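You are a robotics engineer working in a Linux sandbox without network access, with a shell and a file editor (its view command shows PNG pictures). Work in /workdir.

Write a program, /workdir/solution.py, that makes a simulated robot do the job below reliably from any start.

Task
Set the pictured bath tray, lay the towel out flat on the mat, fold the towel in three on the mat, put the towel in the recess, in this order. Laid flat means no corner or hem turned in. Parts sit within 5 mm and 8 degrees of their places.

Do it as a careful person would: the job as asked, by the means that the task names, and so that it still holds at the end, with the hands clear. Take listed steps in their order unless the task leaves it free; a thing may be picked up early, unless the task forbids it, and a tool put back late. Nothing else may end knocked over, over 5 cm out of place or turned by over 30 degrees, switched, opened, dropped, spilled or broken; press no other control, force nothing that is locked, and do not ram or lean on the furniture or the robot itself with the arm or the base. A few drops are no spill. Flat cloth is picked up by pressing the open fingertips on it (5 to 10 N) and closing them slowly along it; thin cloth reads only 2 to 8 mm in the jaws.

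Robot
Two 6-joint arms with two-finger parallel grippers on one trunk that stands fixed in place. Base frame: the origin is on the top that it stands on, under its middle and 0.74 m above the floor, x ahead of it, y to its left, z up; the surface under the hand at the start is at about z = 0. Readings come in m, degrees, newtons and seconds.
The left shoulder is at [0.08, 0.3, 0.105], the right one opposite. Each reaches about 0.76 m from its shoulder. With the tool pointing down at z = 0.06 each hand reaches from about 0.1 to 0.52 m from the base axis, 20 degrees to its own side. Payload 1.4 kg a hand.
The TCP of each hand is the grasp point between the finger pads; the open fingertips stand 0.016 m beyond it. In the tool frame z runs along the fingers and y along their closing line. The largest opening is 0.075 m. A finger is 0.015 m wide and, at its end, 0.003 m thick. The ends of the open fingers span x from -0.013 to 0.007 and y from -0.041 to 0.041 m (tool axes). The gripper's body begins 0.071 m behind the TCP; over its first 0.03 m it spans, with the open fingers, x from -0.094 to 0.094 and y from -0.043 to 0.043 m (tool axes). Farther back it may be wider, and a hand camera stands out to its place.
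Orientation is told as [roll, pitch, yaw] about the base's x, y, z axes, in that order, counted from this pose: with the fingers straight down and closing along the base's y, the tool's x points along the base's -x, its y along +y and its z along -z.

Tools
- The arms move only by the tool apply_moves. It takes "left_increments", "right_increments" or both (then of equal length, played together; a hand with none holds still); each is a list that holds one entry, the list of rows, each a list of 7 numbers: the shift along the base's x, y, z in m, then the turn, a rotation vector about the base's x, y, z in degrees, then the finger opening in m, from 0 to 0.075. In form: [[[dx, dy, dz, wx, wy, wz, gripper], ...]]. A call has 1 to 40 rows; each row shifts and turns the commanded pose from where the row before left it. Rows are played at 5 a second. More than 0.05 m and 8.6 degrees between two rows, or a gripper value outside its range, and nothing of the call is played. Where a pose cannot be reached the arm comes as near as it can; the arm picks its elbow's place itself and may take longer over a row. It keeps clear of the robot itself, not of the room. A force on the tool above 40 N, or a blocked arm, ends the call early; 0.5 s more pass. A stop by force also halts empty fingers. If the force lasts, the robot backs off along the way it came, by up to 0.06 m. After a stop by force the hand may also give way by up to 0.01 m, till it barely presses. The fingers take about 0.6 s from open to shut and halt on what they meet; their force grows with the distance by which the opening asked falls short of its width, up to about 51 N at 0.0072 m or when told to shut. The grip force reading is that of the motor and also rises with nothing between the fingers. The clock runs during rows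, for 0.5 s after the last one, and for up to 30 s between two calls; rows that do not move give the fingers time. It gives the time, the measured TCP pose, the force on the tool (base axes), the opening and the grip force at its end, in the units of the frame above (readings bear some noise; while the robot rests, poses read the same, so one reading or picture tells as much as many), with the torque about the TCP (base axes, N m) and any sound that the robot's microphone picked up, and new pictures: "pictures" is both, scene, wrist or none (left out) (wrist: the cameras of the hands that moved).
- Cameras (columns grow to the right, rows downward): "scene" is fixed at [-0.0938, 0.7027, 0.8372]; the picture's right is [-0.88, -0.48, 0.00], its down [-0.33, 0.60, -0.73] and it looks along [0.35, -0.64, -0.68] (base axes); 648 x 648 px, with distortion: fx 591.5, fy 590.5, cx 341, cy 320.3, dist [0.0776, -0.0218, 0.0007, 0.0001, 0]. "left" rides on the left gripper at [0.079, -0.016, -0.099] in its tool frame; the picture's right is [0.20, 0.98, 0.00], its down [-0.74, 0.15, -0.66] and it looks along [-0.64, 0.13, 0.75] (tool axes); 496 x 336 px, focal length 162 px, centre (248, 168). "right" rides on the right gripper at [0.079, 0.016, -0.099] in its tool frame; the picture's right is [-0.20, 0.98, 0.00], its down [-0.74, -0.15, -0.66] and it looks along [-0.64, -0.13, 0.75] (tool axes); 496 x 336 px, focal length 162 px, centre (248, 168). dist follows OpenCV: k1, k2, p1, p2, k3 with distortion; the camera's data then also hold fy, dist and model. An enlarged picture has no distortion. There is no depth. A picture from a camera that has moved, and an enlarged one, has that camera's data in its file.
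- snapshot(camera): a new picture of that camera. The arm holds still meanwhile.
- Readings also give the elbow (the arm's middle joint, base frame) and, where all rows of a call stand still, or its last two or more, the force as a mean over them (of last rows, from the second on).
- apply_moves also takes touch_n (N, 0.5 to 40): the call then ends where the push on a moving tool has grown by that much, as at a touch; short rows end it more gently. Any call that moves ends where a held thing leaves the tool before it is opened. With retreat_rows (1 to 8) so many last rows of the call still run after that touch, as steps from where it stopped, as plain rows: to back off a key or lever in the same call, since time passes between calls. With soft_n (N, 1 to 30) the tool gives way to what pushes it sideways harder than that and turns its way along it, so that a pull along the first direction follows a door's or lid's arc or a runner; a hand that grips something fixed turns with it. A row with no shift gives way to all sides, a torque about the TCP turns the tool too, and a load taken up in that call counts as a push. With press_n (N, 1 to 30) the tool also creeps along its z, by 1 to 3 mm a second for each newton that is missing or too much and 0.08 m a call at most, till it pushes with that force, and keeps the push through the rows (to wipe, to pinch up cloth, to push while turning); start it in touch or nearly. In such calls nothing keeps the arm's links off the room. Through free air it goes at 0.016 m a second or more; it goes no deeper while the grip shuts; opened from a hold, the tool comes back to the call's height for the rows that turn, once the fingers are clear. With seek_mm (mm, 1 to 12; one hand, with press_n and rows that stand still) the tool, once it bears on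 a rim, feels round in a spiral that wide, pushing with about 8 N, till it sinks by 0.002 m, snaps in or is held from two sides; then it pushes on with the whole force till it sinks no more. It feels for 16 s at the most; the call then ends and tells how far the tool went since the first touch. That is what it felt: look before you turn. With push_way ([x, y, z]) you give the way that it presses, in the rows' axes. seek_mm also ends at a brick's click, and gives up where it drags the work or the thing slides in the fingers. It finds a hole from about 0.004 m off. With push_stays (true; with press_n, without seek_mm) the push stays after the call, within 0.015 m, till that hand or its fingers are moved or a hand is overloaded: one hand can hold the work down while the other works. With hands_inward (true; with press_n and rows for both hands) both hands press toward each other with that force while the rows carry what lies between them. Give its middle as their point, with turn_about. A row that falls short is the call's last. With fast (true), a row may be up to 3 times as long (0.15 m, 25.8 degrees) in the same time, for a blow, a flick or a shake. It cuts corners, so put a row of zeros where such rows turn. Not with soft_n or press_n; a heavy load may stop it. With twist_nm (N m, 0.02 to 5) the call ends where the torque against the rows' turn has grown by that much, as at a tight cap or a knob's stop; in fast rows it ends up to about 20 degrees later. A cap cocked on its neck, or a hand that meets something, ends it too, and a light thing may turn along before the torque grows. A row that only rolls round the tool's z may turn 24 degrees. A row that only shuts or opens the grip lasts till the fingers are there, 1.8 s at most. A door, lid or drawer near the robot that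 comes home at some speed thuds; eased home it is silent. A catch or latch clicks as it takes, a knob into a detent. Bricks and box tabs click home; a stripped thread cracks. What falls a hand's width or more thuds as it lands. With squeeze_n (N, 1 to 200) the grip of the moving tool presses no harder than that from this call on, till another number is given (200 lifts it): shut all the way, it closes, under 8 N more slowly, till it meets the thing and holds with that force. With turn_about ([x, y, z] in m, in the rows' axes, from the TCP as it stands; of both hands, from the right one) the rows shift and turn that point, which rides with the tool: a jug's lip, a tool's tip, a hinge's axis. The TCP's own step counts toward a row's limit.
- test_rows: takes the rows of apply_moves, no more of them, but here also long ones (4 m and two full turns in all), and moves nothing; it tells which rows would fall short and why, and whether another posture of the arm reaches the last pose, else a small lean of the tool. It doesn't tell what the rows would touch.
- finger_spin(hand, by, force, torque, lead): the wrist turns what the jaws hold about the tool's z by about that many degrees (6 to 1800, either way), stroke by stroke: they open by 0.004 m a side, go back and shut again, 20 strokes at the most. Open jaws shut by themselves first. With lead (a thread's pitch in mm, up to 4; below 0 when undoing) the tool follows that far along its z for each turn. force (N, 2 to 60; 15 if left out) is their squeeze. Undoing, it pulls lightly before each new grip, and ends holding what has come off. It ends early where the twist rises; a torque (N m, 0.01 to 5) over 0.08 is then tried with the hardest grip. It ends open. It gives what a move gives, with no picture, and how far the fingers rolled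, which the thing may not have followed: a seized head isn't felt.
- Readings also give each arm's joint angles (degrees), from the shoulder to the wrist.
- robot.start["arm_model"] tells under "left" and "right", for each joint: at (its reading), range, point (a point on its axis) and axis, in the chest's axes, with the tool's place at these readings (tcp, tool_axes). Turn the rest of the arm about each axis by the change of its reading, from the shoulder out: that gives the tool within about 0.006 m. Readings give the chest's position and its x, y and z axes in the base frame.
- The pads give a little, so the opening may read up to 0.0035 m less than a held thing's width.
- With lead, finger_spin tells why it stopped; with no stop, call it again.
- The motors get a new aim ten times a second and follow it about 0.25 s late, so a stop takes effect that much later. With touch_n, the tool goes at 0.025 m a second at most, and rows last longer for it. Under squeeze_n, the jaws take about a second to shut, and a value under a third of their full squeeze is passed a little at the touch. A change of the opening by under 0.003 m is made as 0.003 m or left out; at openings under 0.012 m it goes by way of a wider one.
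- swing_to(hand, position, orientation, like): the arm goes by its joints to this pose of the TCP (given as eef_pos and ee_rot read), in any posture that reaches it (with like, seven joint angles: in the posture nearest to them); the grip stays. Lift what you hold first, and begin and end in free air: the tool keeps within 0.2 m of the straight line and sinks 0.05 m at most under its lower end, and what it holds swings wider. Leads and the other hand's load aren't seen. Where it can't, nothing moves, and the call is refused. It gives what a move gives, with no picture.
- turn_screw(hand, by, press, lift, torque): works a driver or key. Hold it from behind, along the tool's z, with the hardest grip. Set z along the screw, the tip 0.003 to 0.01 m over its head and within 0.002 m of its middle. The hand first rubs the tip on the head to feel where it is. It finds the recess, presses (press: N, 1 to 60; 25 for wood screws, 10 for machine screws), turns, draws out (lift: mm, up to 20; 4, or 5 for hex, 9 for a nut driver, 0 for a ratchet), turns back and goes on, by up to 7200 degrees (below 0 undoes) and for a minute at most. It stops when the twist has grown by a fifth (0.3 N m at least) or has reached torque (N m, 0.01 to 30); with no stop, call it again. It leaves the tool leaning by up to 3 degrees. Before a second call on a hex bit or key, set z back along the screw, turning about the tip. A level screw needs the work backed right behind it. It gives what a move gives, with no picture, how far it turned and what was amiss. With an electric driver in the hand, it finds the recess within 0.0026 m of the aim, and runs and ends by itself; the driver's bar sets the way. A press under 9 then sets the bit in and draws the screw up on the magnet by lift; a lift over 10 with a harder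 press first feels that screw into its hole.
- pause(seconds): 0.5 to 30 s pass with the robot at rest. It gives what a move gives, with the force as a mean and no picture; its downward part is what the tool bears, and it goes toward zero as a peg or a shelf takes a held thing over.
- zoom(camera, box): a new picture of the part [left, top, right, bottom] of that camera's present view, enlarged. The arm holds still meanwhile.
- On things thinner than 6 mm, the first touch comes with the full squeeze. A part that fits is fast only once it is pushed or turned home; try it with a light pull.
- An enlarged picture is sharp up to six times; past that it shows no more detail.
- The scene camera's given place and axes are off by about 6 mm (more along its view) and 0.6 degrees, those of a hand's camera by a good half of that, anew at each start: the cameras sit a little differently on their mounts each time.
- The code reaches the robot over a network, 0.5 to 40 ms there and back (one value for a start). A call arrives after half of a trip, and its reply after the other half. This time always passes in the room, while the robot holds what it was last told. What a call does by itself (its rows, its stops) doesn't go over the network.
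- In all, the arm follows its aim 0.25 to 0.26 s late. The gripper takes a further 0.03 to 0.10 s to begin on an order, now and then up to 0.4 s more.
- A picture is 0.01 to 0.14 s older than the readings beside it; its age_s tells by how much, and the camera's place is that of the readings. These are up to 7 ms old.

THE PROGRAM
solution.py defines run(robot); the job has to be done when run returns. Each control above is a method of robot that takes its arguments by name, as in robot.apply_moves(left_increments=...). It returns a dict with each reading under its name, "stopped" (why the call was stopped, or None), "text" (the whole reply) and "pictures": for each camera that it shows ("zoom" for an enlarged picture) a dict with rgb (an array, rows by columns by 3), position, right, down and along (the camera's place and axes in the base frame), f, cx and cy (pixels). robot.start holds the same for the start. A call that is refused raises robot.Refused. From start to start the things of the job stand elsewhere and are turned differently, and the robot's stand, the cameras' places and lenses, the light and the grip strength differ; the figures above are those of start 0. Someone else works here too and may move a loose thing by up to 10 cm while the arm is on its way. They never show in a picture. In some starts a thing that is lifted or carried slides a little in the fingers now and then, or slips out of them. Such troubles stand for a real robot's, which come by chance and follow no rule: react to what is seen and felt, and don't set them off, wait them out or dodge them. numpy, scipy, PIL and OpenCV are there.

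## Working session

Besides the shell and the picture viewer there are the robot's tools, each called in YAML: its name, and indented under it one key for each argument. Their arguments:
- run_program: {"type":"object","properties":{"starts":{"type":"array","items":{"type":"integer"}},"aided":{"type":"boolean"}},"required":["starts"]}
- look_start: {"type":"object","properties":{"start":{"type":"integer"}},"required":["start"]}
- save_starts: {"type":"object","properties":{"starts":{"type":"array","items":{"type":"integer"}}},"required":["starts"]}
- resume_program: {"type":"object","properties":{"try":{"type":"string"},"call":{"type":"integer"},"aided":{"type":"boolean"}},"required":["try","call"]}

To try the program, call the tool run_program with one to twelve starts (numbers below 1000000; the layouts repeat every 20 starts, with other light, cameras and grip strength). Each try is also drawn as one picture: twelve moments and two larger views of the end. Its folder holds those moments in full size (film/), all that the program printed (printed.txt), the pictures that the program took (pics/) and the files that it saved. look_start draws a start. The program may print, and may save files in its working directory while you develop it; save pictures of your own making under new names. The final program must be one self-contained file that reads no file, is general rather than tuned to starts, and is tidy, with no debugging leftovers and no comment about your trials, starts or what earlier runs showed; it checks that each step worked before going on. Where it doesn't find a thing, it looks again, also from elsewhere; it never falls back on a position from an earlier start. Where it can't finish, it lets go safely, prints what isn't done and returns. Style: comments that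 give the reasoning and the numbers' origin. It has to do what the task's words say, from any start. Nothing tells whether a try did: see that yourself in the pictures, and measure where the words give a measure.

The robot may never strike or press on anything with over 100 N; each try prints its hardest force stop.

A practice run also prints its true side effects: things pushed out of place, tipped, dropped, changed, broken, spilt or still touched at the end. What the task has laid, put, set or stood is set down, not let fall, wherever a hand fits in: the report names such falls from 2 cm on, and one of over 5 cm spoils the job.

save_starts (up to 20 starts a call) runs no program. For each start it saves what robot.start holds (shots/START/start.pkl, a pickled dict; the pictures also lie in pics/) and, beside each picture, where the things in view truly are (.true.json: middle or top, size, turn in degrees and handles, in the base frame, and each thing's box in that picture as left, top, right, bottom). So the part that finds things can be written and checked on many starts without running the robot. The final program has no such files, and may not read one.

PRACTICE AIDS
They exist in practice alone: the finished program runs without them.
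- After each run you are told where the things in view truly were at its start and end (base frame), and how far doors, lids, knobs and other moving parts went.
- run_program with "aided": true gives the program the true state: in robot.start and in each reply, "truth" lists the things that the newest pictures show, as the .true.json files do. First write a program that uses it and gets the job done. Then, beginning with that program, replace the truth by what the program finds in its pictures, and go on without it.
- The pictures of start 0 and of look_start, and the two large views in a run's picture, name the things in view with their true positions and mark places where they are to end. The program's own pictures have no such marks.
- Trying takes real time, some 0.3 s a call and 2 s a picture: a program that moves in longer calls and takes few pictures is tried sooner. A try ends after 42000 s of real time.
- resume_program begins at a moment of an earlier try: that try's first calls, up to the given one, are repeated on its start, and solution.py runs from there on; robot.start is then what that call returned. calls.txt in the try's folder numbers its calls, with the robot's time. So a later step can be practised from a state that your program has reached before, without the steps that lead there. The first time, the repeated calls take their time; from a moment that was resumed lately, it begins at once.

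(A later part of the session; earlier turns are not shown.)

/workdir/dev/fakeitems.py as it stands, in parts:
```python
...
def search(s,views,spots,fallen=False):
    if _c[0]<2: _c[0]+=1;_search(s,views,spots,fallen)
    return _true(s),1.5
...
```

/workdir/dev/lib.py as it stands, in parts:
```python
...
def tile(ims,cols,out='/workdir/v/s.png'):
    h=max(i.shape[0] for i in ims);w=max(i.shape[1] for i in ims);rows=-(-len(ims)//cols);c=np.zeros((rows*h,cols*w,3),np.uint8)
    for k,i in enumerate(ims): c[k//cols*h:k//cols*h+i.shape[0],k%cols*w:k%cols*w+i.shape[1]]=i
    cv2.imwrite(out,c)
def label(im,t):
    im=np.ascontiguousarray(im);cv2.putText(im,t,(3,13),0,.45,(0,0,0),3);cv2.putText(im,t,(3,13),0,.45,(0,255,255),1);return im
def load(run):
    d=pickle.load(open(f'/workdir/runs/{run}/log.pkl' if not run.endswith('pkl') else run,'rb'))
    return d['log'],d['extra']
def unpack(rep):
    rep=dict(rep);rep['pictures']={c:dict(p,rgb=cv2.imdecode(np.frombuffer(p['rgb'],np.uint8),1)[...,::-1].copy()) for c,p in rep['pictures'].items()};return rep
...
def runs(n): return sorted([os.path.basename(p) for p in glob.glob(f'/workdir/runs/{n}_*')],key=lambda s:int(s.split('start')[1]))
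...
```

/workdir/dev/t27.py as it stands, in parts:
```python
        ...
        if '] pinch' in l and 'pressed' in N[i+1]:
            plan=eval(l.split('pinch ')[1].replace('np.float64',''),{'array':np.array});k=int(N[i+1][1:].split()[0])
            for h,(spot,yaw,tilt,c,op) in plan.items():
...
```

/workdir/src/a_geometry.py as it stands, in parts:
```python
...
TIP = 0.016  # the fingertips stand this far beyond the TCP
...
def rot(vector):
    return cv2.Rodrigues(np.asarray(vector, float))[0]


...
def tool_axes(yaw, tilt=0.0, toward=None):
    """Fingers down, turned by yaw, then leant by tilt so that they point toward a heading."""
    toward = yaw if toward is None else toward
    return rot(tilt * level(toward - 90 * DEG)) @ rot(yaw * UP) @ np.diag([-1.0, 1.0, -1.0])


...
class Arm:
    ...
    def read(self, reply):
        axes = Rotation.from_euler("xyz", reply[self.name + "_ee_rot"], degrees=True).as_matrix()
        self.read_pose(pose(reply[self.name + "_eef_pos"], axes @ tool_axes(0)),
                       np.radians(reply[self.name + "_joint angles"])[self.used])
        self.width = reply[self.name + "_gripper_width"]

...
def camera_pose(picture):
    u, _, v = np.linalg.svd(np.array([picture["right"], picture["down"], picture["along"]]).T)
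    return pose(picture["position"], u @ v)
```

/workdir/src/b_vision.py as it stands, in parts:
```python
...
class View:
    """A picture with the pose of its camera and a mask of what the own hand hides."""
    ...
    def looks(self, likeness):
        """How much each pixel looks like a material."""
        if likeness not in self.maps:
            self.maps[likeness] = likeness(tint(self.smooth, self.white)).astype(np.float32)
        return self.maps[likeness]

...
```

View /workdir/v/s.png

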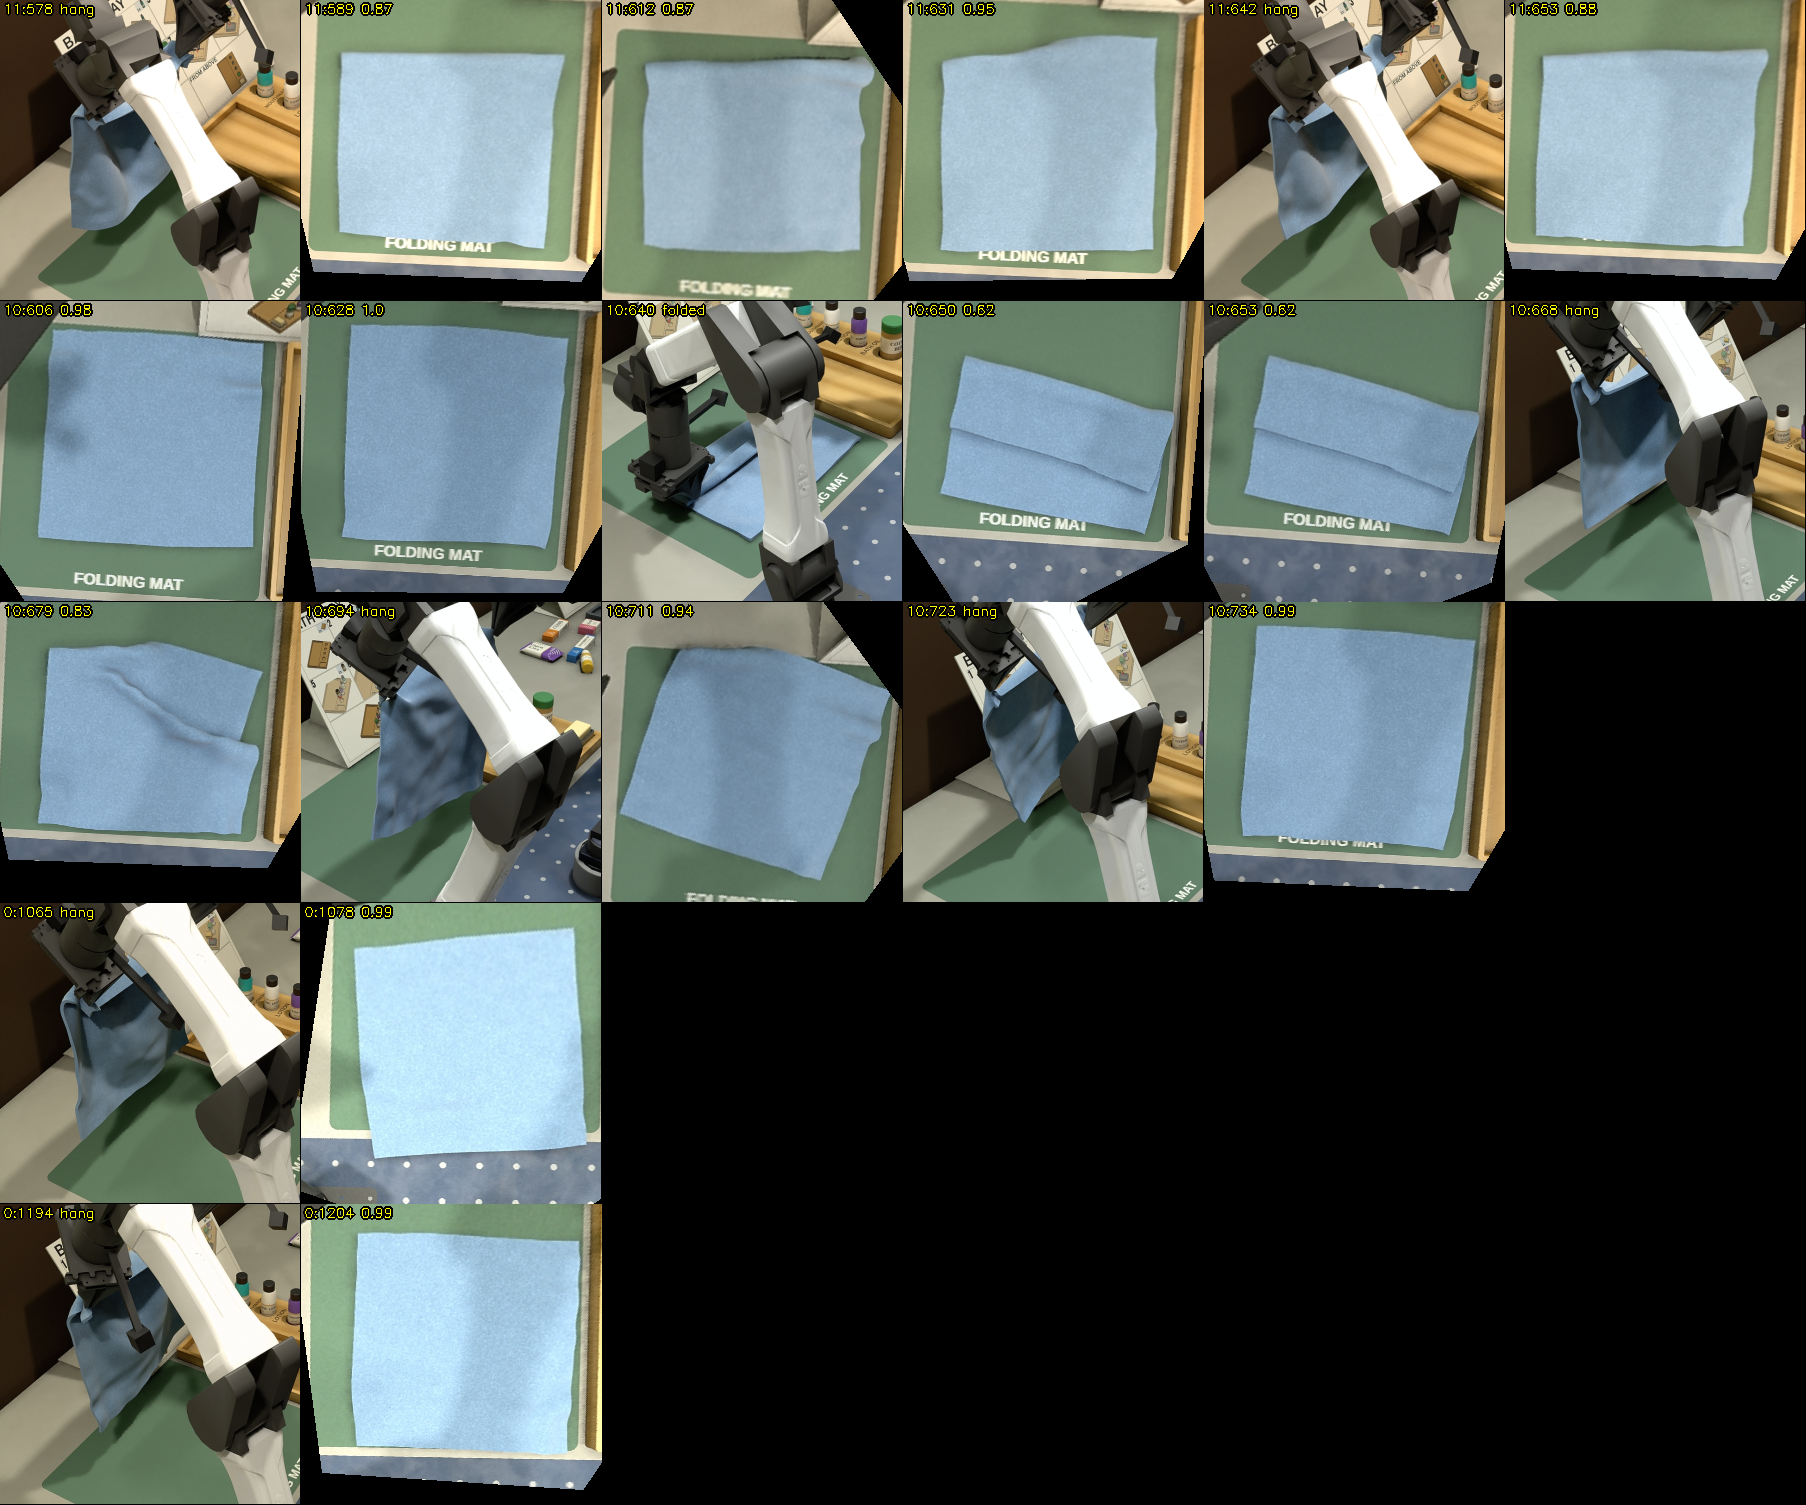

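```bash
cd /workdir/dev; cat > t44.py <<'E'
from lib import *
def rows(run):
    L=open(f'/workdir/runs/{run}/notes.txt').read().split('\n');prev=None;act=None
    for l in L:
        if 'TOWEL DONE' in l: continue
        if 'TOWEL' in l and 'open' in l:
            o=float(re.search(r'open ([\d.]+)',l).group(1));at=[float(x) for x in re.search(r'at \[(.*?)\]',l).group(1).split()];sz=[float(x) for x in re.search(r'size \[(.*?)\]',l).group(1).split()]
            C=np.array([[float(x) for x in c.split(',')] for c in re.findall(r'\((-?\d+,-?\d+,-?\d+)\)',l)]);C=C[np.argsort(C[:,0])]
            cur=(o,at,sz,C,l.split()[0][1:],re.search(r'\] (-?\d+) \|',l).group(1))
            if act: yield act,prev,cur
            prev,act=cur,None
        elif ' span ' in l: act=('lay',*l.split()[3:7])
        elif ' tow ' in l: act=('tow',*l.split()[3:6])
        elif 'TROUBLE' in l: act=None
if __name__=='__main__':
  R=[]
  for n in sys.argv[2:]:
    for run in runs(n):
        for act,p,c in rows(run):
            if act[0]==sys.argv[1]: R.append((act[3] if act[0]=='lay' else act[1],f"{run[1:3]}/{run[9:]:2}:{c[4]:4} {' '.join(a[:6] for a in act[1:]):24} {p[0]:.2f}->{c[0]:.2f} yaw{c[5]:>3} edges {1000*(c[1][0]-c[2][0]/2):.0f} {1000*(c[1][0]+c[2][0]/2):.0f} corners x {c[3][:,0].astype(int)} z {c[3][:,2].astype(int)}"))
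  for r in sorted(R,key=lambda r:r[0]): print(r[1])
E
python3 t44.py lay 011 012; echo; python3 t44.py tow 011 012
```

```text
11/0 :127  0.24 True -1             0.91->0.96 yaw -3 edges 192 490 corners x [203 216 473 496] z [6 3 6 3]
11/1 :123  0.216 True -1            0.96->0.98 yaw  2 edges 156 456 corners x [162 163 445 455] z [5 3 3 3]
11/2 :109  0.217 True -1            0.94->0.94 yaw  2 edges 191 480 corners x [192 195 466 484] z [3 4 4 3]
11/2 :182  0.225 True -1            0.98->0.85 yaw  4 edges 206 484 corners x [202 215 459 473] z [3 4 3 3]
11/3 :62   0.232 True -1            0.90->0.96 yaw -3 edges 193 489 corners x [201 222 478 491] z [3 3 3 3]
11/3 :116  0.219 True -1            0.96->0.95 yaw  2 edges 199 490 corners x [199 214 465 479] z [3 5 3 5]
11/4 :79   0.252 True -1            0.88->1.00 yaw  0 edges 192 492 corners x [193 196 488 489] z [3 5 3 4]
11/5 :148  0.222 True -1            0.98->0.97 yaw -1 edges 195 491 corners x [191 204 475 493] z [3 5 3 3]
11/6 :112  0.222 True -1            0.96->1.00 yaw  0 edges 197 492 corners x [195 205 489 489] z [3 6 7 3]
11/7 :71   0.23 True -1             0.85->0.98 yaw  0 edges 198 496 corners x [196 206 486 493] z [3 3 3 5]
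11/8 :118  0.224 True -1            0.96->0.98 yaw -2 edges 188 486 corners x [195 197 476 485] z [ 4  6 18  3]
11/9 :62   0.294 False -1           0.36->0.51 yaw  4 edges 207 434 corners x [194 233 368 437] z [11 41  2  3]
11/10:119  0.216 True -1            0.77->0.98 yaw -4 edges 190 486 corners x [190 200 473 488] z [5 3 3 3]
11/11:127  0.224 True -1            0.92->0.98 yaw -1 edges 191 487 corners x [189 195 483 486] z [ 3 10 13  4]
12/0 :1078 0.216 False -1 0.1714    0.66->0.99 yaw  4 edges 135 428 corners x [128 150 416 440] z [3 3 4 3]
12/0 :1204 0.222 False -1 0.1714    0.98->0.99 yaw -2 edges 167 461 corners x [165 173 451 464] z [3 3 3 5]
12/2 :526  0.221 True -1 0.1714     0.97->0.97 yaw  1 edges 179 470 corners x [180 193 467 470] z [5 3 3 7]
12/2 :602  0.194 True -1 0.1595     0.65->0.87 yaw  0 edges 188 454 corners x [188 189 409 438] z [3 5 4 3]
12/2 :701  0.224 True -1 0.1475     0.85->0.88 yaw  2 edges 207 480 corners x [202 229 472 477] z [6 3 3 3]
12/10:679  0.211 True -1 0.1595     0.62->0.83 yaw  0 edges 177 439 corners x [179 182 385 406] z [3 5 3 9]
12/10:734  0.22 True -1 0.1595      0.94->0.99 yaw -2 edges 182 480 corners x [179 187 471 478] z [3 5 7 3]
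12/11:589  0.185 True -1 0.1475     0.96->0.87 yaw -2 edges 196 464 corners x [190 203 419 437] z [4 3 3 3]
12/11:653  0.2 True -1 0.1595       0.95->0.88 yaw -1 edges 182 458 corners x [183 187 400 454] z [3 3 3 3]
12/11:715  0.202 True -1 0.1595     0.90->0.95 yaw -2 edges 175 467 corners x [171 180 409 457] z [5 3 3 4]
11/0 :152  0.242 True 1             0.96->0.98 yaw  0 edges 223 515 corners x [225 230 510 517] z [6 3 4 3]
11/2 :87   0.216 False 1            0.50->0.94 yaw  3 edges 218 514 corners x [213 249 505 514] z [3 3 4 3]
11/2 :133  0.224 True 1             0.94->0.82 yaw  0 edges 256 514 corners x [255 276 500 512] z [5 3 6 3]
11/5 :129  0.247 True 1             0.58->0.98 yaw  1 edges 223 519 corners x [226 230 515 524] z [3 3 3 3]
11/6 :90   0.239 True 1             0.77->0.96 yaw  3 edges 248 544 corners x [242 268 534 539] z [ 6  4  5 16]
11/8 :149  0.242 True 1             0.98->0.98 yaw  5 edges 223 521 corners x [213 248 508 528] z [4 7 4 3]
11/9 :93   0.234 False 1            0.51->0.94 yaw 10 edges 258 552 corners x [236 298 524 530] z [10 37  3 32]
11/10:144  0.243 True 1             0.98->0.99 yaw  2 edges 221 519 corners x [217 237 511 520] z [3 7 4 3]
12/0 :1131 0.228 True 1 0.1714      0.97->0.99 yaw -4 edges 231 525 corners x [226 243 518 536] z [4 3 5 5]
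12/0 :1182 0.24 True 1 0.1714       0.98->0.98 yaw -1 edges 242 530 corners x [241 250 529 530] z [4 3 3 4]
12/2 :486  0.237 False 1 0.1714     0.45->0.97 yaw -4 edges 234 526 corners x [228 255 514 538] z [3 3 6 3]
12/2 :676  0.225 True 1 0.1714      0.96->0.85 yaw  7 edges 258 524 corners x [252 278 493 499] z [ 6 34  3  3]
12/4 :362  0.226 False 1 0.1475     0.63->0.89 yaw -3 edges 222 496 corners x [221 237 467 499] z [3 3 4 3]
12/7 :533  0.23 False 1 0.1714      0.87->0.98 yaw -1 edges 237 534 corners x [242 245 524 537] z [3 3 3 4]
12/7 :582  0.227 True 1 0.1714      0.98->0.99 yaw  1 edges 228 526 corners x [230 243 524 525] z [3 3 4 3]
12/7 :628  0.235 True 1 0.1714      0.99->0.99 yaw  1 edges 234 526 corners x [233 245 522 533] z [3 3 4 3]
12/10:606  0.23 True 1 0.1714       0.77->0.98 yaw  0 edges 240 530 corners x [241 244 526 527] z [4 3 5 4]
12/10:711  0.251 False 1 0.1714     0.83->0.94 yaw-15 edges 261 547 corners x [227 308 499 514] z [3 6 6 3]

12/2 :645  -1 0.05 0.0              0.88->0.96 yaw  3 edges 204 500 corners x [197 217 463 489] z [6 3 3 3]
12/4 :381  -1 0.033 0.0             0.89->0.99 yaw -5 edges 190 489 corners x [177 206 468 493] z [3 5 3 5]
12/10:628  -1 0.039 0.0             0.98->1.00 yaw  0 edges 203 501 corners x [200 205 491 497] z [3 5 6 4]
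12/11:631  -1 0.048 0.0             0.87->0.95 yaw  2 edges 199 495 corners x [195 207 425 498] z [3 5 3 5]
12/11:694  -1 0.047 0.0             0.85->0.90 yaw  1 edges 200 474 corners x [200 207 418 460] z [3 5 3 3]
12/0 :1103 1 0.072 0.0              0.99->0.97 yaw  7 edges 220 510 corners x [200 247 493 512] z [3 4 4 3]
12/0 :1228 1 0.042 0.0              0.99->0.99 yaw -2 edges 278 502 corners x [207 221 499 507] z [4 3 3 4]
12/2 :551  1 0.037 0.0              0.97->0.98 yaw  3 edges 216 510 corners x [213 235 504 517] z [6 3 3 4]
12/2 :624  1 0.059 0.0              0.87->0.88 yaw  2 edges 252 528 corners x [247 270 484 511] z [6 3 9 3]
12/2 :723  1 0.034 0.0              0.88->0.98 yaw  2 edges 220 514 corners x [220 235 509 518] z [7 3 3 3]
12/4 :400  1 0.02 0.0               0.99->1.00 yaw -5 edges 206 502 corners x [200 224 486 516] z [3 5 6 4]
12/11:612  1 0.046 0.0              0.87->0.87 yaw  3 edges 246 510 corners x [248 258 467 519] z [3 3 3 6]
12/11:675  1 0.055 0.0              0.88->0.85 yaw  0 edges 242 510 corners x [244 256 450 462] z [3 3 3 3]
12/11:740  1 0.054 0.0              0.95->0.94 yaw -2 edges 232 524 corners x [232 249 472 510] z [4 3 3 4]
```

```bash
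cd /workdir; ls runs/011_start0 | head; ls dev | tr '\n' ' '; cd dev; cat > t45.py <<'E'
from lib import *
for run,k0 in (('011_start4',None),('011_start6',None),('012_start11',None),('012_start2',None)):
    log,_=load(run);L=[l for l in open(f'/workdir/runs/{run}/notes.txt').read().split('\n') if ' span ' in l and l.split()[5]=='-1']
    for l in L[:2]:
        k=int(l.split()[0][1:]);print(run,l)
        for j in range(k,k+4):
            n,kw,rep,_=log[j]
            if n=='apply_moves' and 'left_increments' in kw and len(kw['left_increments'][0])>10 and j>k:
                prev=[r for _,_,r,_ in log[:j] if 'left_eef_pos' in r][-1]
                for a in('left','right'):
                    R=Rotation.from_euler('xyz',prev[a+'_ee_rot'],degrees=True).as_matrix()@tool_axes(0);p=np.array(prev[a+'_eef_pos']);P=[p+TIP*R[:,2]]
                    for r in kw[a+'_increments'][0]:
                        p=p+r[:3];R=rot(np.radians(r[3:6]))@R;P.append(p+TIP*R[:,2])
                    print(' ',a[0],prev[a+'_ee_rot'],' '.join('%.0f/%.0f'%(q[0]*1000,q[2]*1000) for q in P[:9]),'...',len(P),'%.0f'%(P[-1][0]*1000))
                break
E
python3 t45.py
```

```text
calls.txt
film
film.png
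log.pkl
notes.txt
pics
printed.txt
solution.py
a1.py a2.py a3.py build.py c0.txt cache.py cache2.py cache3.py close0.pkl close1.pkl core0.py core1.py dry.py e1.py e2.py e3.py e4.py e5.py e6.py e7.py e8.py e_tray_old.py f_towel_011.txt fake.py fakecloth.py fakeitems.py grip.pkl guards.pkl held.pkl kin0.py lag.pkl lib.py model.py mont.py outl011.pkl reach.py rec.py sc.py sc2.py sc3.py t1.py t10.py t11.py t12.py t13.py t14.py t15.py t16.py t17.py t18.py t19.py t2.py t20.py t21.py t22.py t23.py t24.py t25.py t26.py t27.py t28.py t29.py t3.py t30.py t31.py t32.py t33.py t34.py t35.py t36.py t37.py t38.py t39.py t4.py t40.py t41.py t42.py t43.py t44.py t5.py t6.py t7.py t8.py t9.py tcal.py tq.pkl trace0.py trk.pkl trk0.py trk1.py views.pkl vis0.py 011_start4 [67 139s] span 0.252 True -1
  l [-9.2, -43.8, -3.4] 461/339 478/333 501/322 530/297 517/286 496/261 472/257 451/241 430/226 ... 22 217
  r [-41.0, -21.4, 96.9] 458/333 469/324 495/319 527/298 515/287 495/261 476/246 454/243 434/228 ... 22 239
011_start6 [100 182s] span 0.222 True -1
  l [-13.8, -45.1, 0.8] 458/349 474/343 496/323 524/321 534/303 511/275 495/269 470/256 450/242 ... 23 222
  r [30.6, -42.8, -10.5] 468/341 482/336 502/316 527/304 529/296 506/284 492/256 475/251 453/228 ... 23 225
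012_start11 [577 856s] span 0.185 True -1 0.1475
  l [-7.7, -43.7, -8.2] 438/341 442/333 465/322 492/303 477/291 461/280 443/263 425/246 409/231 ... 22 211
  r [32.0, -40.0, -6.0] 436/337 448/332 474/318 503/303 490/284 476/265 458/249 441/241 416/228 ... 22 218
012_start11 [641 962s] span 0.2 True -1 0.1595
  l [-10.6, -43.4, -3.5] 442/344 450/328 466/320 495/302 478/290 460/279 442/262 427/247 402/230 ... 22 199
  r [30.8, -40.4, -7.0] 440/337 443/335 468/309 496/304 481/285 465/267 446/251 427/235 404/231 ... 22 198
012_start2 [515 620s] span 0.221 True -1 0.17149999999999999
  l [-32.6, -34.9, 27.2] 452/353 456/344 476/333 497/316 491/298 483/279 463/276 441/257 422/241 ... 23 209
  r [-35.7, -28.1, 90.4] 431/342 445/335 466/323 491/300 486/292 481/284 458/269 441/252 426/238 ... 23 226
012_start2 [590 735s] span 0.194 True -1 0.1595
  l [-16.1, -44.4, 3.8] 454/351 465/337 484/332 509/313 493/300 476/288 461/272 442/254 422/237 ... 22 217
  r [18.8, -46.8, 10.0] 440/337 454/320 476/308 505/305 491/285 475/268 458/261 437/235 414/231 ... 22 216
```

```bash
cd /workdir/dev; cat > t46.py <<'E'
from lib import *
ims=[]
for run,ks in (('012_start0',(1103,1151,1228)),('012_start7',(588,634)),('012_start4',(400,))):
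    log,_=load(run);casts=[]
    for j,(n,kw,rep,_) in enumerate(log):
        if n=='snapshot' and kw['camera']=='left' and len(casts)<7:
            p=unpack(rep)['pictures']['left'];View(p,camera_pose(p),casts)
    for k in ks:
        for j in (k-1,k):
            p=list(unpack(log[j][2])['pictures'].values())[0];v=View(p,camera_pose(p),casts)
            im=v.rgb[...,::-1].copy();m=v.looks(like_towel)>.5;im[m&(np.indices(m.shape).sum(0)%4==0)]=(0,0,255)
            b=v.smooth[(v.smooth[...,2]>250)&(v.smooth[...,0]<235)]
            print(run,j,v.white.round(),len(b),np.percentile(b,[10,50,90],axis=0).round().tolist() if len(b) else '')
            ims.append(label(im,f'{run}:{j}'))
tile(ims,4)
E
python3 t46.py
```

```text
012_start0 1102 [226. 220. 193.] 5741 [[187.0, 227.0, 252.0], [194.0, 236.0, 254.0], [199.0, 241.0, 255.0]]
012_start0 1103 [226. 220. 193.] 14800 [[188.0, 229.0, 251.0], [197.0, 238.0, 253.0], [203.0, 246.0, 254.0]]
012_start0 1150 [226. 220. 193.] 7915 [[189.0, 230.0, 252.0], [200.0, 242.0, 254.0], [205.0, 249.0, 255.0]]
012_start0 1151 [226. 220. 193.] 25775 [[188.0, 229.0, 251.0], [202.0, 245.0, 253.0], [210.0, 252.0, 255.0]]
012_start0 1227 [226. 220. 193.] 8070 [[186.0, 226.0, 252.0], [192.0, 232.0, 254.0], [197.0, 237.0, 255.0]]
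012_start0 1228 [219. 213. 188.] 3608 [[184.0, 223.0, 250.0], [186.0, 225.0, 252.0], [191.0, 228.0, 254.0]]
012_start7 587 [223. 219. 189.] 18264 [[189.0, 231.0, 253.0], [206.0, 249.0, 255.0], [222.0, 255.0, 255.0]]
012_start7 588 [219. 216. 186.] 19593 [[190.0, 230.0, 253.0], [199.0, 239.0, 254.0], [208.0, 248.0, 255.0]]
012_start7 633 [198. 195. 168.] 2099 [[189.0, 227.0, 251.0], [192.0, 230.0, 252.0], [196.0, 233.0, 255.0]]
012_start7 634 [219. 216. 186.] 20682 [[190.0, 230.0, 253.0], [199.0, 240.0, 255.0], [208.0, 249.0, 255.0]]
012_start4 399 [229. 206. 170.] 0 
012_start4 400 [235. 211. 174.] 0 
```

View /workdir/v/s.png

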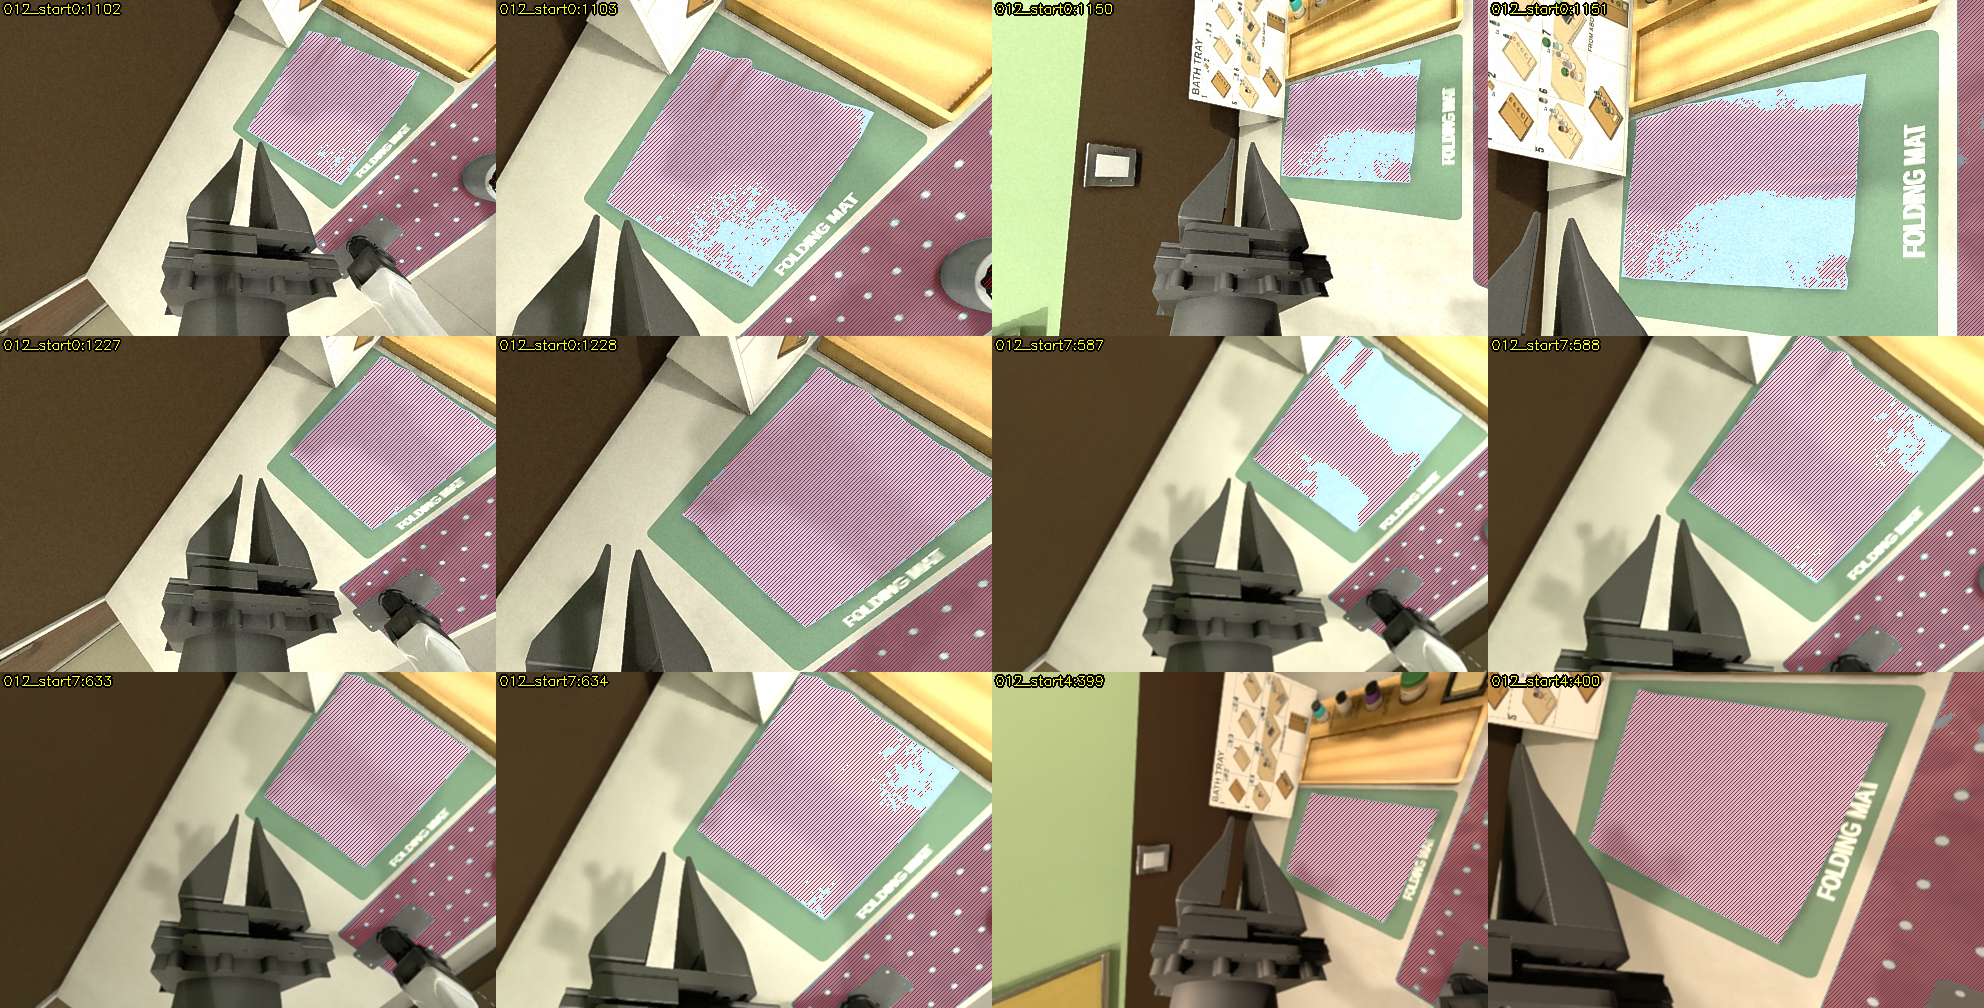

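```bash
cd /workdir; for a in "10 628 650" "10 734 757" "2 551 574" "2 723 746" "4 400 444"; do set -- $a; awk -v a=$2 -v b=$3 '{k=substr($1,2)+0; if(k>=a&&k<=b) print}' runs/012_start$1/notes.txt | grep -vE "PEEK|FLAT" | sed -e 's/np.float64//g; s/array//g; s/TOWEL.*open/open/; s/ F\[[^]]*\]//g' | cut -c1-170; echo; done; grep -c "guard" runs/012_start7/notes.txt
```

```text
[628 767s] open 1.0 top 0.008 (497,210,4) (491,-86,6) (200,-77,3) (205,210,5)
[628 767s] fold 1 0.166
[628 767s] pinch {'left': (([0.489, 0.188]), 90, 0, 0.0, 0.034), 'right': (([ 0.481, -0.065]), 90, 8, 0.0, 0.034)}
[637 781s] pressed l: tip[486. 188.  -0.] w0.0339 r: tip[483. -63.   3.] w0.0335
[638 788s] shut l: tip[484. 186.   1.] w0.0035 r: tip[489. -58.   2.] w0.0023
[644 794s] down l: tip[333. 187.  18.] w0.0035 r: tip[321. -59.  13.] w0.0023
[645 796s] released l: tip[331. 188.  17.] w0.0335 r: tip[316. -64.  10.] w0.0335
[650 806s] open 0.62 top 0.02 (307,209,11) (236,-69,9) (177,-69,3) (217,219,5)
[650 806s] TROUBLE a fold did not come out straight

[734 946s] open 0.99 top 0.008 (478,205,3) (471,-92,7) (179,-69,3) (187,212,5)
[734 946s] fold 1 0.166
[734 946s] pinch {'left': (([0.469, 0.183]), -92, 0, 0.0, 0.034), 'right': (([ 0.461, -0.072]), -68, 0, 0.0, 0.034)}
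[744 964s] pressed l: tip[475. 179.   1.] w0.0335 r: tip[462. -72.   1.] w0.0335
[745 966s] shut l: tip[477. 180.   2.] w0.0023 r: tip[467. -65.   1.] w0.0027
[751 972s] down l: tip[311. 187.  17.] w0.0023 r: tip[303. -60.  17.] w0.0027
[752 974s] released l: tip[309. 189.  19.] w0.0339 r: tip[297. -62.  16.] w0.0335
[757 983s] open 0.64 top 0.019 (290,213,11) (292,-78,18) (190,-70,3) (206,220,5)
[757 983s] fold -1 0.139
[757 983s] pinch {'left': (([0.217, 0.199]), 88, 0, 0.0, 0.034), 'right': (([ 0.203, -0.049]), 88, 0, 0.0, 0.034)}

[551 678s] open 0.98 top 0.01 (504,207,3) (517,-85,4) (235,-97,3) (213,194,6)
[551 678s] fold 1 0.16
[551 678s] pinch {'left': (([0.492, 0.188]), -267, 0, 0.0, 0.048), 'right': (([ 0.501, -0.063]), -267, 16, 0.0, 0.048)}
[561 693s] pressed l: tip[498. 189.  -0.] w0.0476 r: tip[494. -63.   2.] w0.0482
[562 695s] shut l: tip[498. 187.   0.] w0.0031 r: tip[500. -58.   4.] w0.0048
[568 702s] down l: tip[347. 179.  19.] w0.0029 r: tip[350. -66.  15.] w0.0048
[569 703s] released l: tip[349. 180.  18.] w0.0479 r: tip[342. -71.  10.] w0.0485
[574 712s] open 0.65 top 0.017 (319,202,15) (294,-81,15) (234,-96,3) (222,193,5)
[574 712s] TROUBLE a fold did not come out straight

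[723 951s] open 0.98 top 0.011 (509,209,3) (518,-82,3) (235,-96,3) (220,201,7)
[723 951s] fold 1 0.161
[723 951s] pinch {'left': (([0.499, 0.187]), 68, 0, 0.0, 0.048), 'right': (([ 0.505, -0.064]), -268, 16, 0.0, 0.048)}
[733 967s] pressed l: tip[491. 186.  -0.] w0.0484 r: tip[503. -58.   2.] w0.0485
[734 969s] shut l: tip[501. 182.  -1.] w0.004 r: tip[504. -55.   4.] w0.0039
[740 975s] down l: tip[349. 176.  17.] w0.004 r: tip[354. -59.  16.] w0.0039
[741 977s] released l: tip[340. 181.  16.] w0.0484 r: tip[350. -63.  12.] w0.0482
[746 986s] open 0.6 top 0.019 (301,198,13) (321,-84,19) (250,-96,3) (240,197,6)
[746 986s] TROUBLE a fold did not come out straight
[746 986s] FAILED the towel could not be folded and put into the recess
[746 986s] TOWEL DONE False

[400 538s] open 1.0 top 0.007 (516,207,4) (486,-84,6) (200,-57,3) (224,240,5)
[400 538s] fold 1 0.166
[400 538s] pinch {'left': (([0.504, 0.191]), 85, 0, 0.0, 0.034), 'right': (([ 0.481, -0.059]), 85, 12, 0.0, 0.034)}
[410 553s] pressed l: tip[505. 190.   1.] w0.0341 r: tip[476. -59.   3.] w0.0345
[411 556s] shut l: tip[508. 187.   0.] w0.0024 r: tip[475. -59.   3.] w0.004
[417 562s] down l: tip[348. 202.  18.] w0.0024 r: tip[323. -43.  18.] w0.0037
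[418 568s] released l: tip[348. 202.  19.] w0.0345 r: tip[324. -42.  19.] w0.0339
[423 578s] open 0.66 top 0.019 (335,224,11) (287,-61,12) (196,-49,3) (235,241,5)
[423 578s] fold -1 0.151
[423 578s] pinch {'left': (([0.241, 0.215]), 83, 0, 0.0, 0.034), 'right': (([ 0.209, -0.027]), 83, 0, 0.0, 0.034)}
[431 592s] pressed l: tip[245. 215.   2.] w0.0343 r: tip[209. -26.   2.] w0.0337
[432 599s] shut l: tip[256. 211.   2.] w0.004 r: tip[215. -27.   2.] w0.0033
[438 606s] down l: tip[382. 194.  22.] w0.0037 r: tip[351. -45.  21.] w0.0033
[439 612s] released l: tip[382. 193.  22.] w0.0339 r: tip[352. -45.  22.] w0.0341
[444 621s] open 0.37 top 0.023 (345,227,9) (296,-59,11) (362,-63,21) (409,213,23)
[444 621s] FOLDED
[444 621s]   carry -90 2.0
[444 621s] pinch {'left': (([0.38 , 0.216]), -9, 12, 0.0, 0.045), 'right': (([ 0.336, -0.056]), -9, 12, 0.0, 0.045)}

0
```

```bash
cd /workdir/dev; cat > t47.py <<'E'
from lib import *
ims=[]
for a in sys.argv[2:]:
    s,k0,k1=a.split(':');log,_=load(f'{sys.argv[1]}_start{s}')
    for j in range(int(k0),int(k1)+1):
        n,kw,rep,_=log[j]
        if n in('zoom','snapshot'):
            p=list(unpack(rep)['pictures'].values())[0];im=p['rgb'][...,::-1];im=cv2.resize(im,None,fx=336/im.shape[0],fy=336/im.shape[0],interpolation=cv2.INTER_AREA);ims.append(label(im,f'{s}:{j} {kw["camera"]}'))
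        else:
            t={t['name']:t for t in rep.get('truth') or []}.get('towel')
            print(j,round(rep['time_s']),[k[0]+str(len(v[0])) for k,v in kw.items() if 'incr' in k],(np.array(rep['right_eef_pos'])*1000).round(),rep['right_ee_rot'],rep['right_gripper_width'],rep['stopped'] or '',(np.array(t['own_corners'])*1000).round()[1:3].tolist() if t else '')
tile(ims,4)
E
python3 t47.py 012 10:639:650 2:564:566
```

```text
639 791 ['l13', 'r13'] [340. -44.  29.] [-2.9, -1.2, 94.2] 0.0023  [[341.0, -73.0, 26.0], [219.0, -81.0, 3.0]]
642 792 ['l3', 'r3'] [336. -45.  30.] [-2.8, -0.8, 94.3] 0.0023  [[338.0, -72.0, 27.0], [216.0, -80.0, 3.0]]
643 794 ['l2', 'r2'] [329. -45.  31.] [-1.4, -0.6, 94.1] 0.0023  [[330.0, -73.0, 27.0], [209.0, -78.0, 3.0]]
644 794 ['r2'] [330. -47.  32.] [-1.4, -0.5, 93.9] 0.0023  [[330.0, -73.0, 28.0], [208.0, -78.0, 3.0]]
645 796 ['l5', 'r5'] [325. -51.  29.] [-0.1, 0.1, 93.9] 0.0335  [[321.0, -76.0, 22.0], [188.0, -71.0, 3.0]]
646 798 ['l6', 'r6'] [322. -55. 134.] [-0.1, -0.3, 94.0] 0.0335  [[244.0, -70.0, 9.0], [185.0, -70.0, 3.0]]
647 803 ['r20'] [ 289. -300.  246.] [-0.6, -25.9, -0.1] 0.0335  [[244.0, -70.0, 9.0], [185.0, -70.0, 3.0]]
648 806 ['l12'] [ 289. -301.  245.] [-0.5, -25.8, -0.4] 0.0335  [[244.0, -70.0, 9.0], [185.0, -70.0, 3.0]]
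566 700 ['l2', 'r2'] [363. -63.  30.] [-1.6, -0.6, 93.2] 0.0048  [[372.0, -79.0, 9.0], [252.0, -100.0, 3.0]]
```

View /workdir/v/s.png

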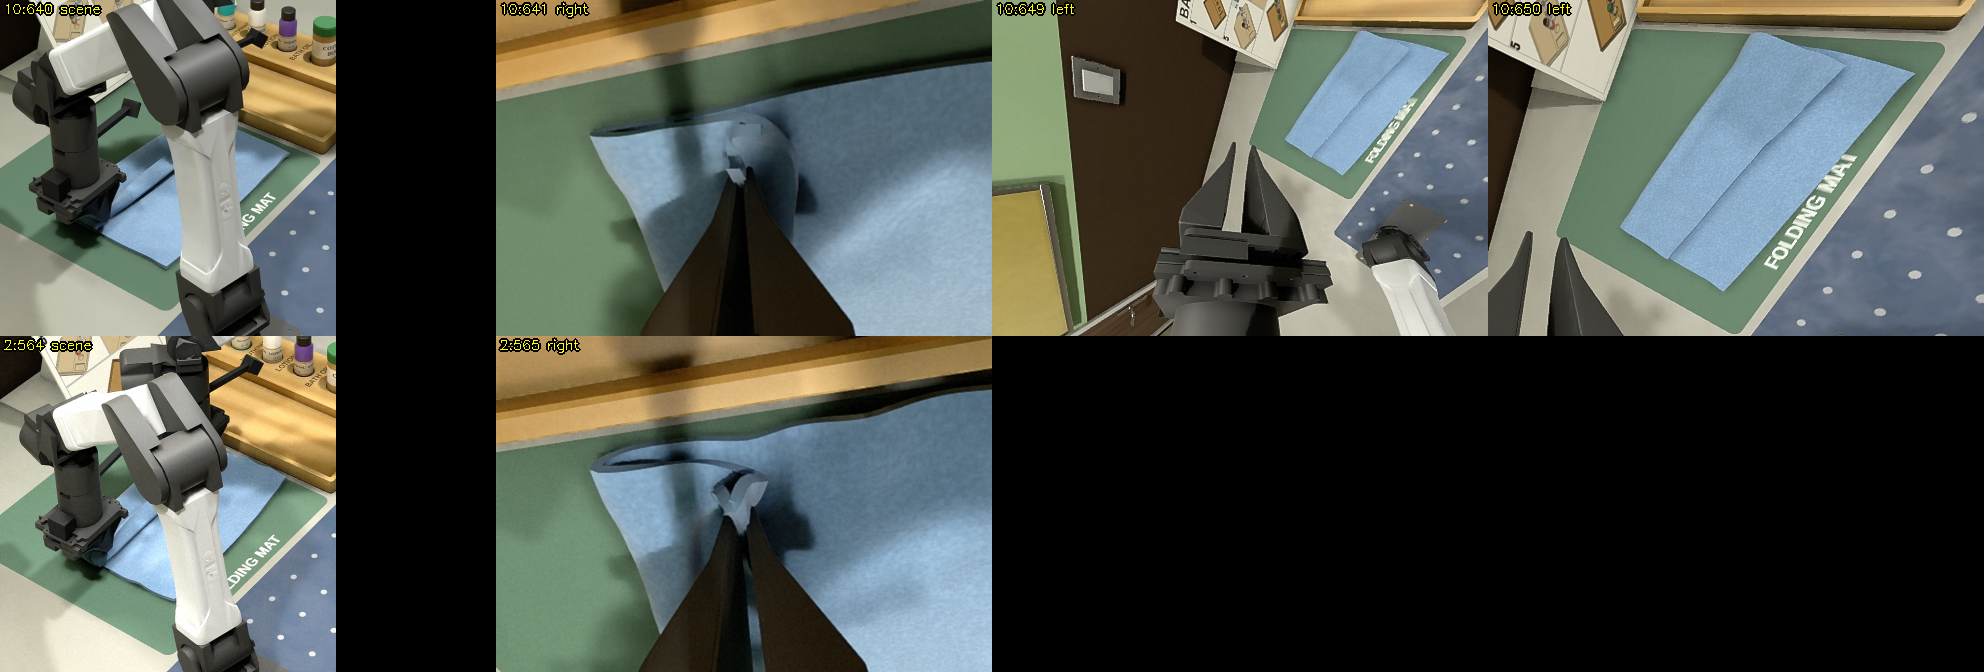

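```bash
cd /workdir/dev; cat t31.py | head -30; cat t43.py | head -30; cat t23.py | head -20; cat dry.py; wc -l fake*.py
```

```text
from fake import *
import lib
G=vars(lib);G['KEYS']=[];exec(open('/workdir/dev/rec.py').read(),G)
for i in (0,1,9,13):
    rig=Rig(Fake(i));rec=np.array(truth0(i)['recess']['top'][:2])
    rig.survey=Survey(rig.arms,np.r_[rec+[0,-.049],0],np.r_[rec+[.005,.271],0]);rig.room=Room(rig.survey);th=TowelHandler(rig)
    for dy in(-.025,0,.025):
        row=[]
        for dx in(-.03,-.02,-.01,0,.01,.02,.03):
            o=Outline.__new__(Outline);P=apply(rig.survey.mat,np.array([[1,1,0],[-1,1,0],[-1,-1,0],[1,-1,0]])*.1475+[dx,dy,0]);o.z=.004;o.points=along_outline(P,.002)[0];o.area=.087;o.fit_box(0)
            r=''
            for side in(1,-1):
                p=th.plan_fold(o,side,.16)[0]
                r+=('-' if p is None else '%d'%(sum(pi.cost+abs(wrap(yaw_of(T)-90*DEG,math.pi))/30/DEG for T,pi in p.values())*2.5))
            row.append(r)
        print(i,dy,row)
from lib import *
import gc
seen=set();G=[]
for run in runs('012')+runs('011')+runs('009')+runs('008'):
    try: log,_=load(run)
    except Exception: continue
    arms={n:Arm(n,unpack(log[0][2])) for n in('left','right')}
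    for k,(n,kw,r,w) in enumerate(log):
        if n!='apply_moves': continue
        for a in arms.values(): a.read(r)
        for l in r['text'].split('\n'):
            if 'short by' in l and 'would meet' in l:
                a=arms[l.split()[0]];key=(a.name,*np.round(a.q/(6*DEG)))
                if key in seen: continue
                seen.add(key);G.append((run,k,a.name,a.q.copy(),a.width,re.search(r"would meet ([^;]*)",l).group(1)))
                links=a.links_as_balls(a.q);hand=np.vstack([as_balls(apply(a.hand(),np.vstack([BODY_SKIN,FINGER_SKIN]))),links[:6]]);g=ball_gaps(hand,a.base);i=np.unravel_index(g.argmin(),g.shape)
                if 'body' in l: print(run,k,a.name[0],(a.q/DEG).round(),G[-1][-1][-8:],'own %.3f'%a.own_gap(a.q),'nearest',i[0]-len(hand),(hand[i[0]]-[*a.foot[:2],0,0]).round(3),'cam',(a.camera()[:3,3]-[*a.foot[:2],0]).round(3))
    del log;gc.collect()
pickle.dump(G,open('guards.pkl','wb'))
from lib import *
import collections
for run in runs(sys.argv[1]):
    log,_=load(run)
    for k,(n,kw,r,w) in enumerate(log):
        if n=='apply_moves' and ('short by' in r['text'] or r['stopped']):
            t=r['text'];m=re.findall(r'[^.\n]*short by [\d.]+ m[^\n]*',t)
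            print(run[4:],k,r['stopped'] and r['stopped'][:60],[x[:200] for x in m][:1], np.round(r['left_eef_pos'],2),np.round(r['right_eef_pos'],2))
from fake import *
import lib
# dry run: python3 dry.py layout exp.py
i=int(sys.argv[1]);G=globals();G.update({k:v for k,v in vars(lib).items() if not k.startswith('__')});G=vars(lib)
G['KEYS']=[np.r_[start(k)['left_eef_pos'],start(k)['right_eef_pos'],start(k)['pictures']['scene']['position']] for k in range(20)]
exec(open('/workdir/dev/rec.py').read(),G)
for f in sys.argv[2:]: exec(compile(open(f).read(),f,'exec'),G)
T=truth0(i);rec=np.array(T['recess']['top'][:2])
G['find_rectangle']=lambda v,l,h,z:np.r_[rec+([0,-.049] if z else [.005,.271]),0]
Survey.locate=lambda s,v,a,q:(v.frame,True)
os.chdir('/tmp');t=time.process_time();G['run'](Fake(i));print('\n'.join(G['NOTES']));print('cpu',time.process_time()-t)
  31 fake.py
  10 fakecloth.py
  20 fakeitems.py
  61 total
```

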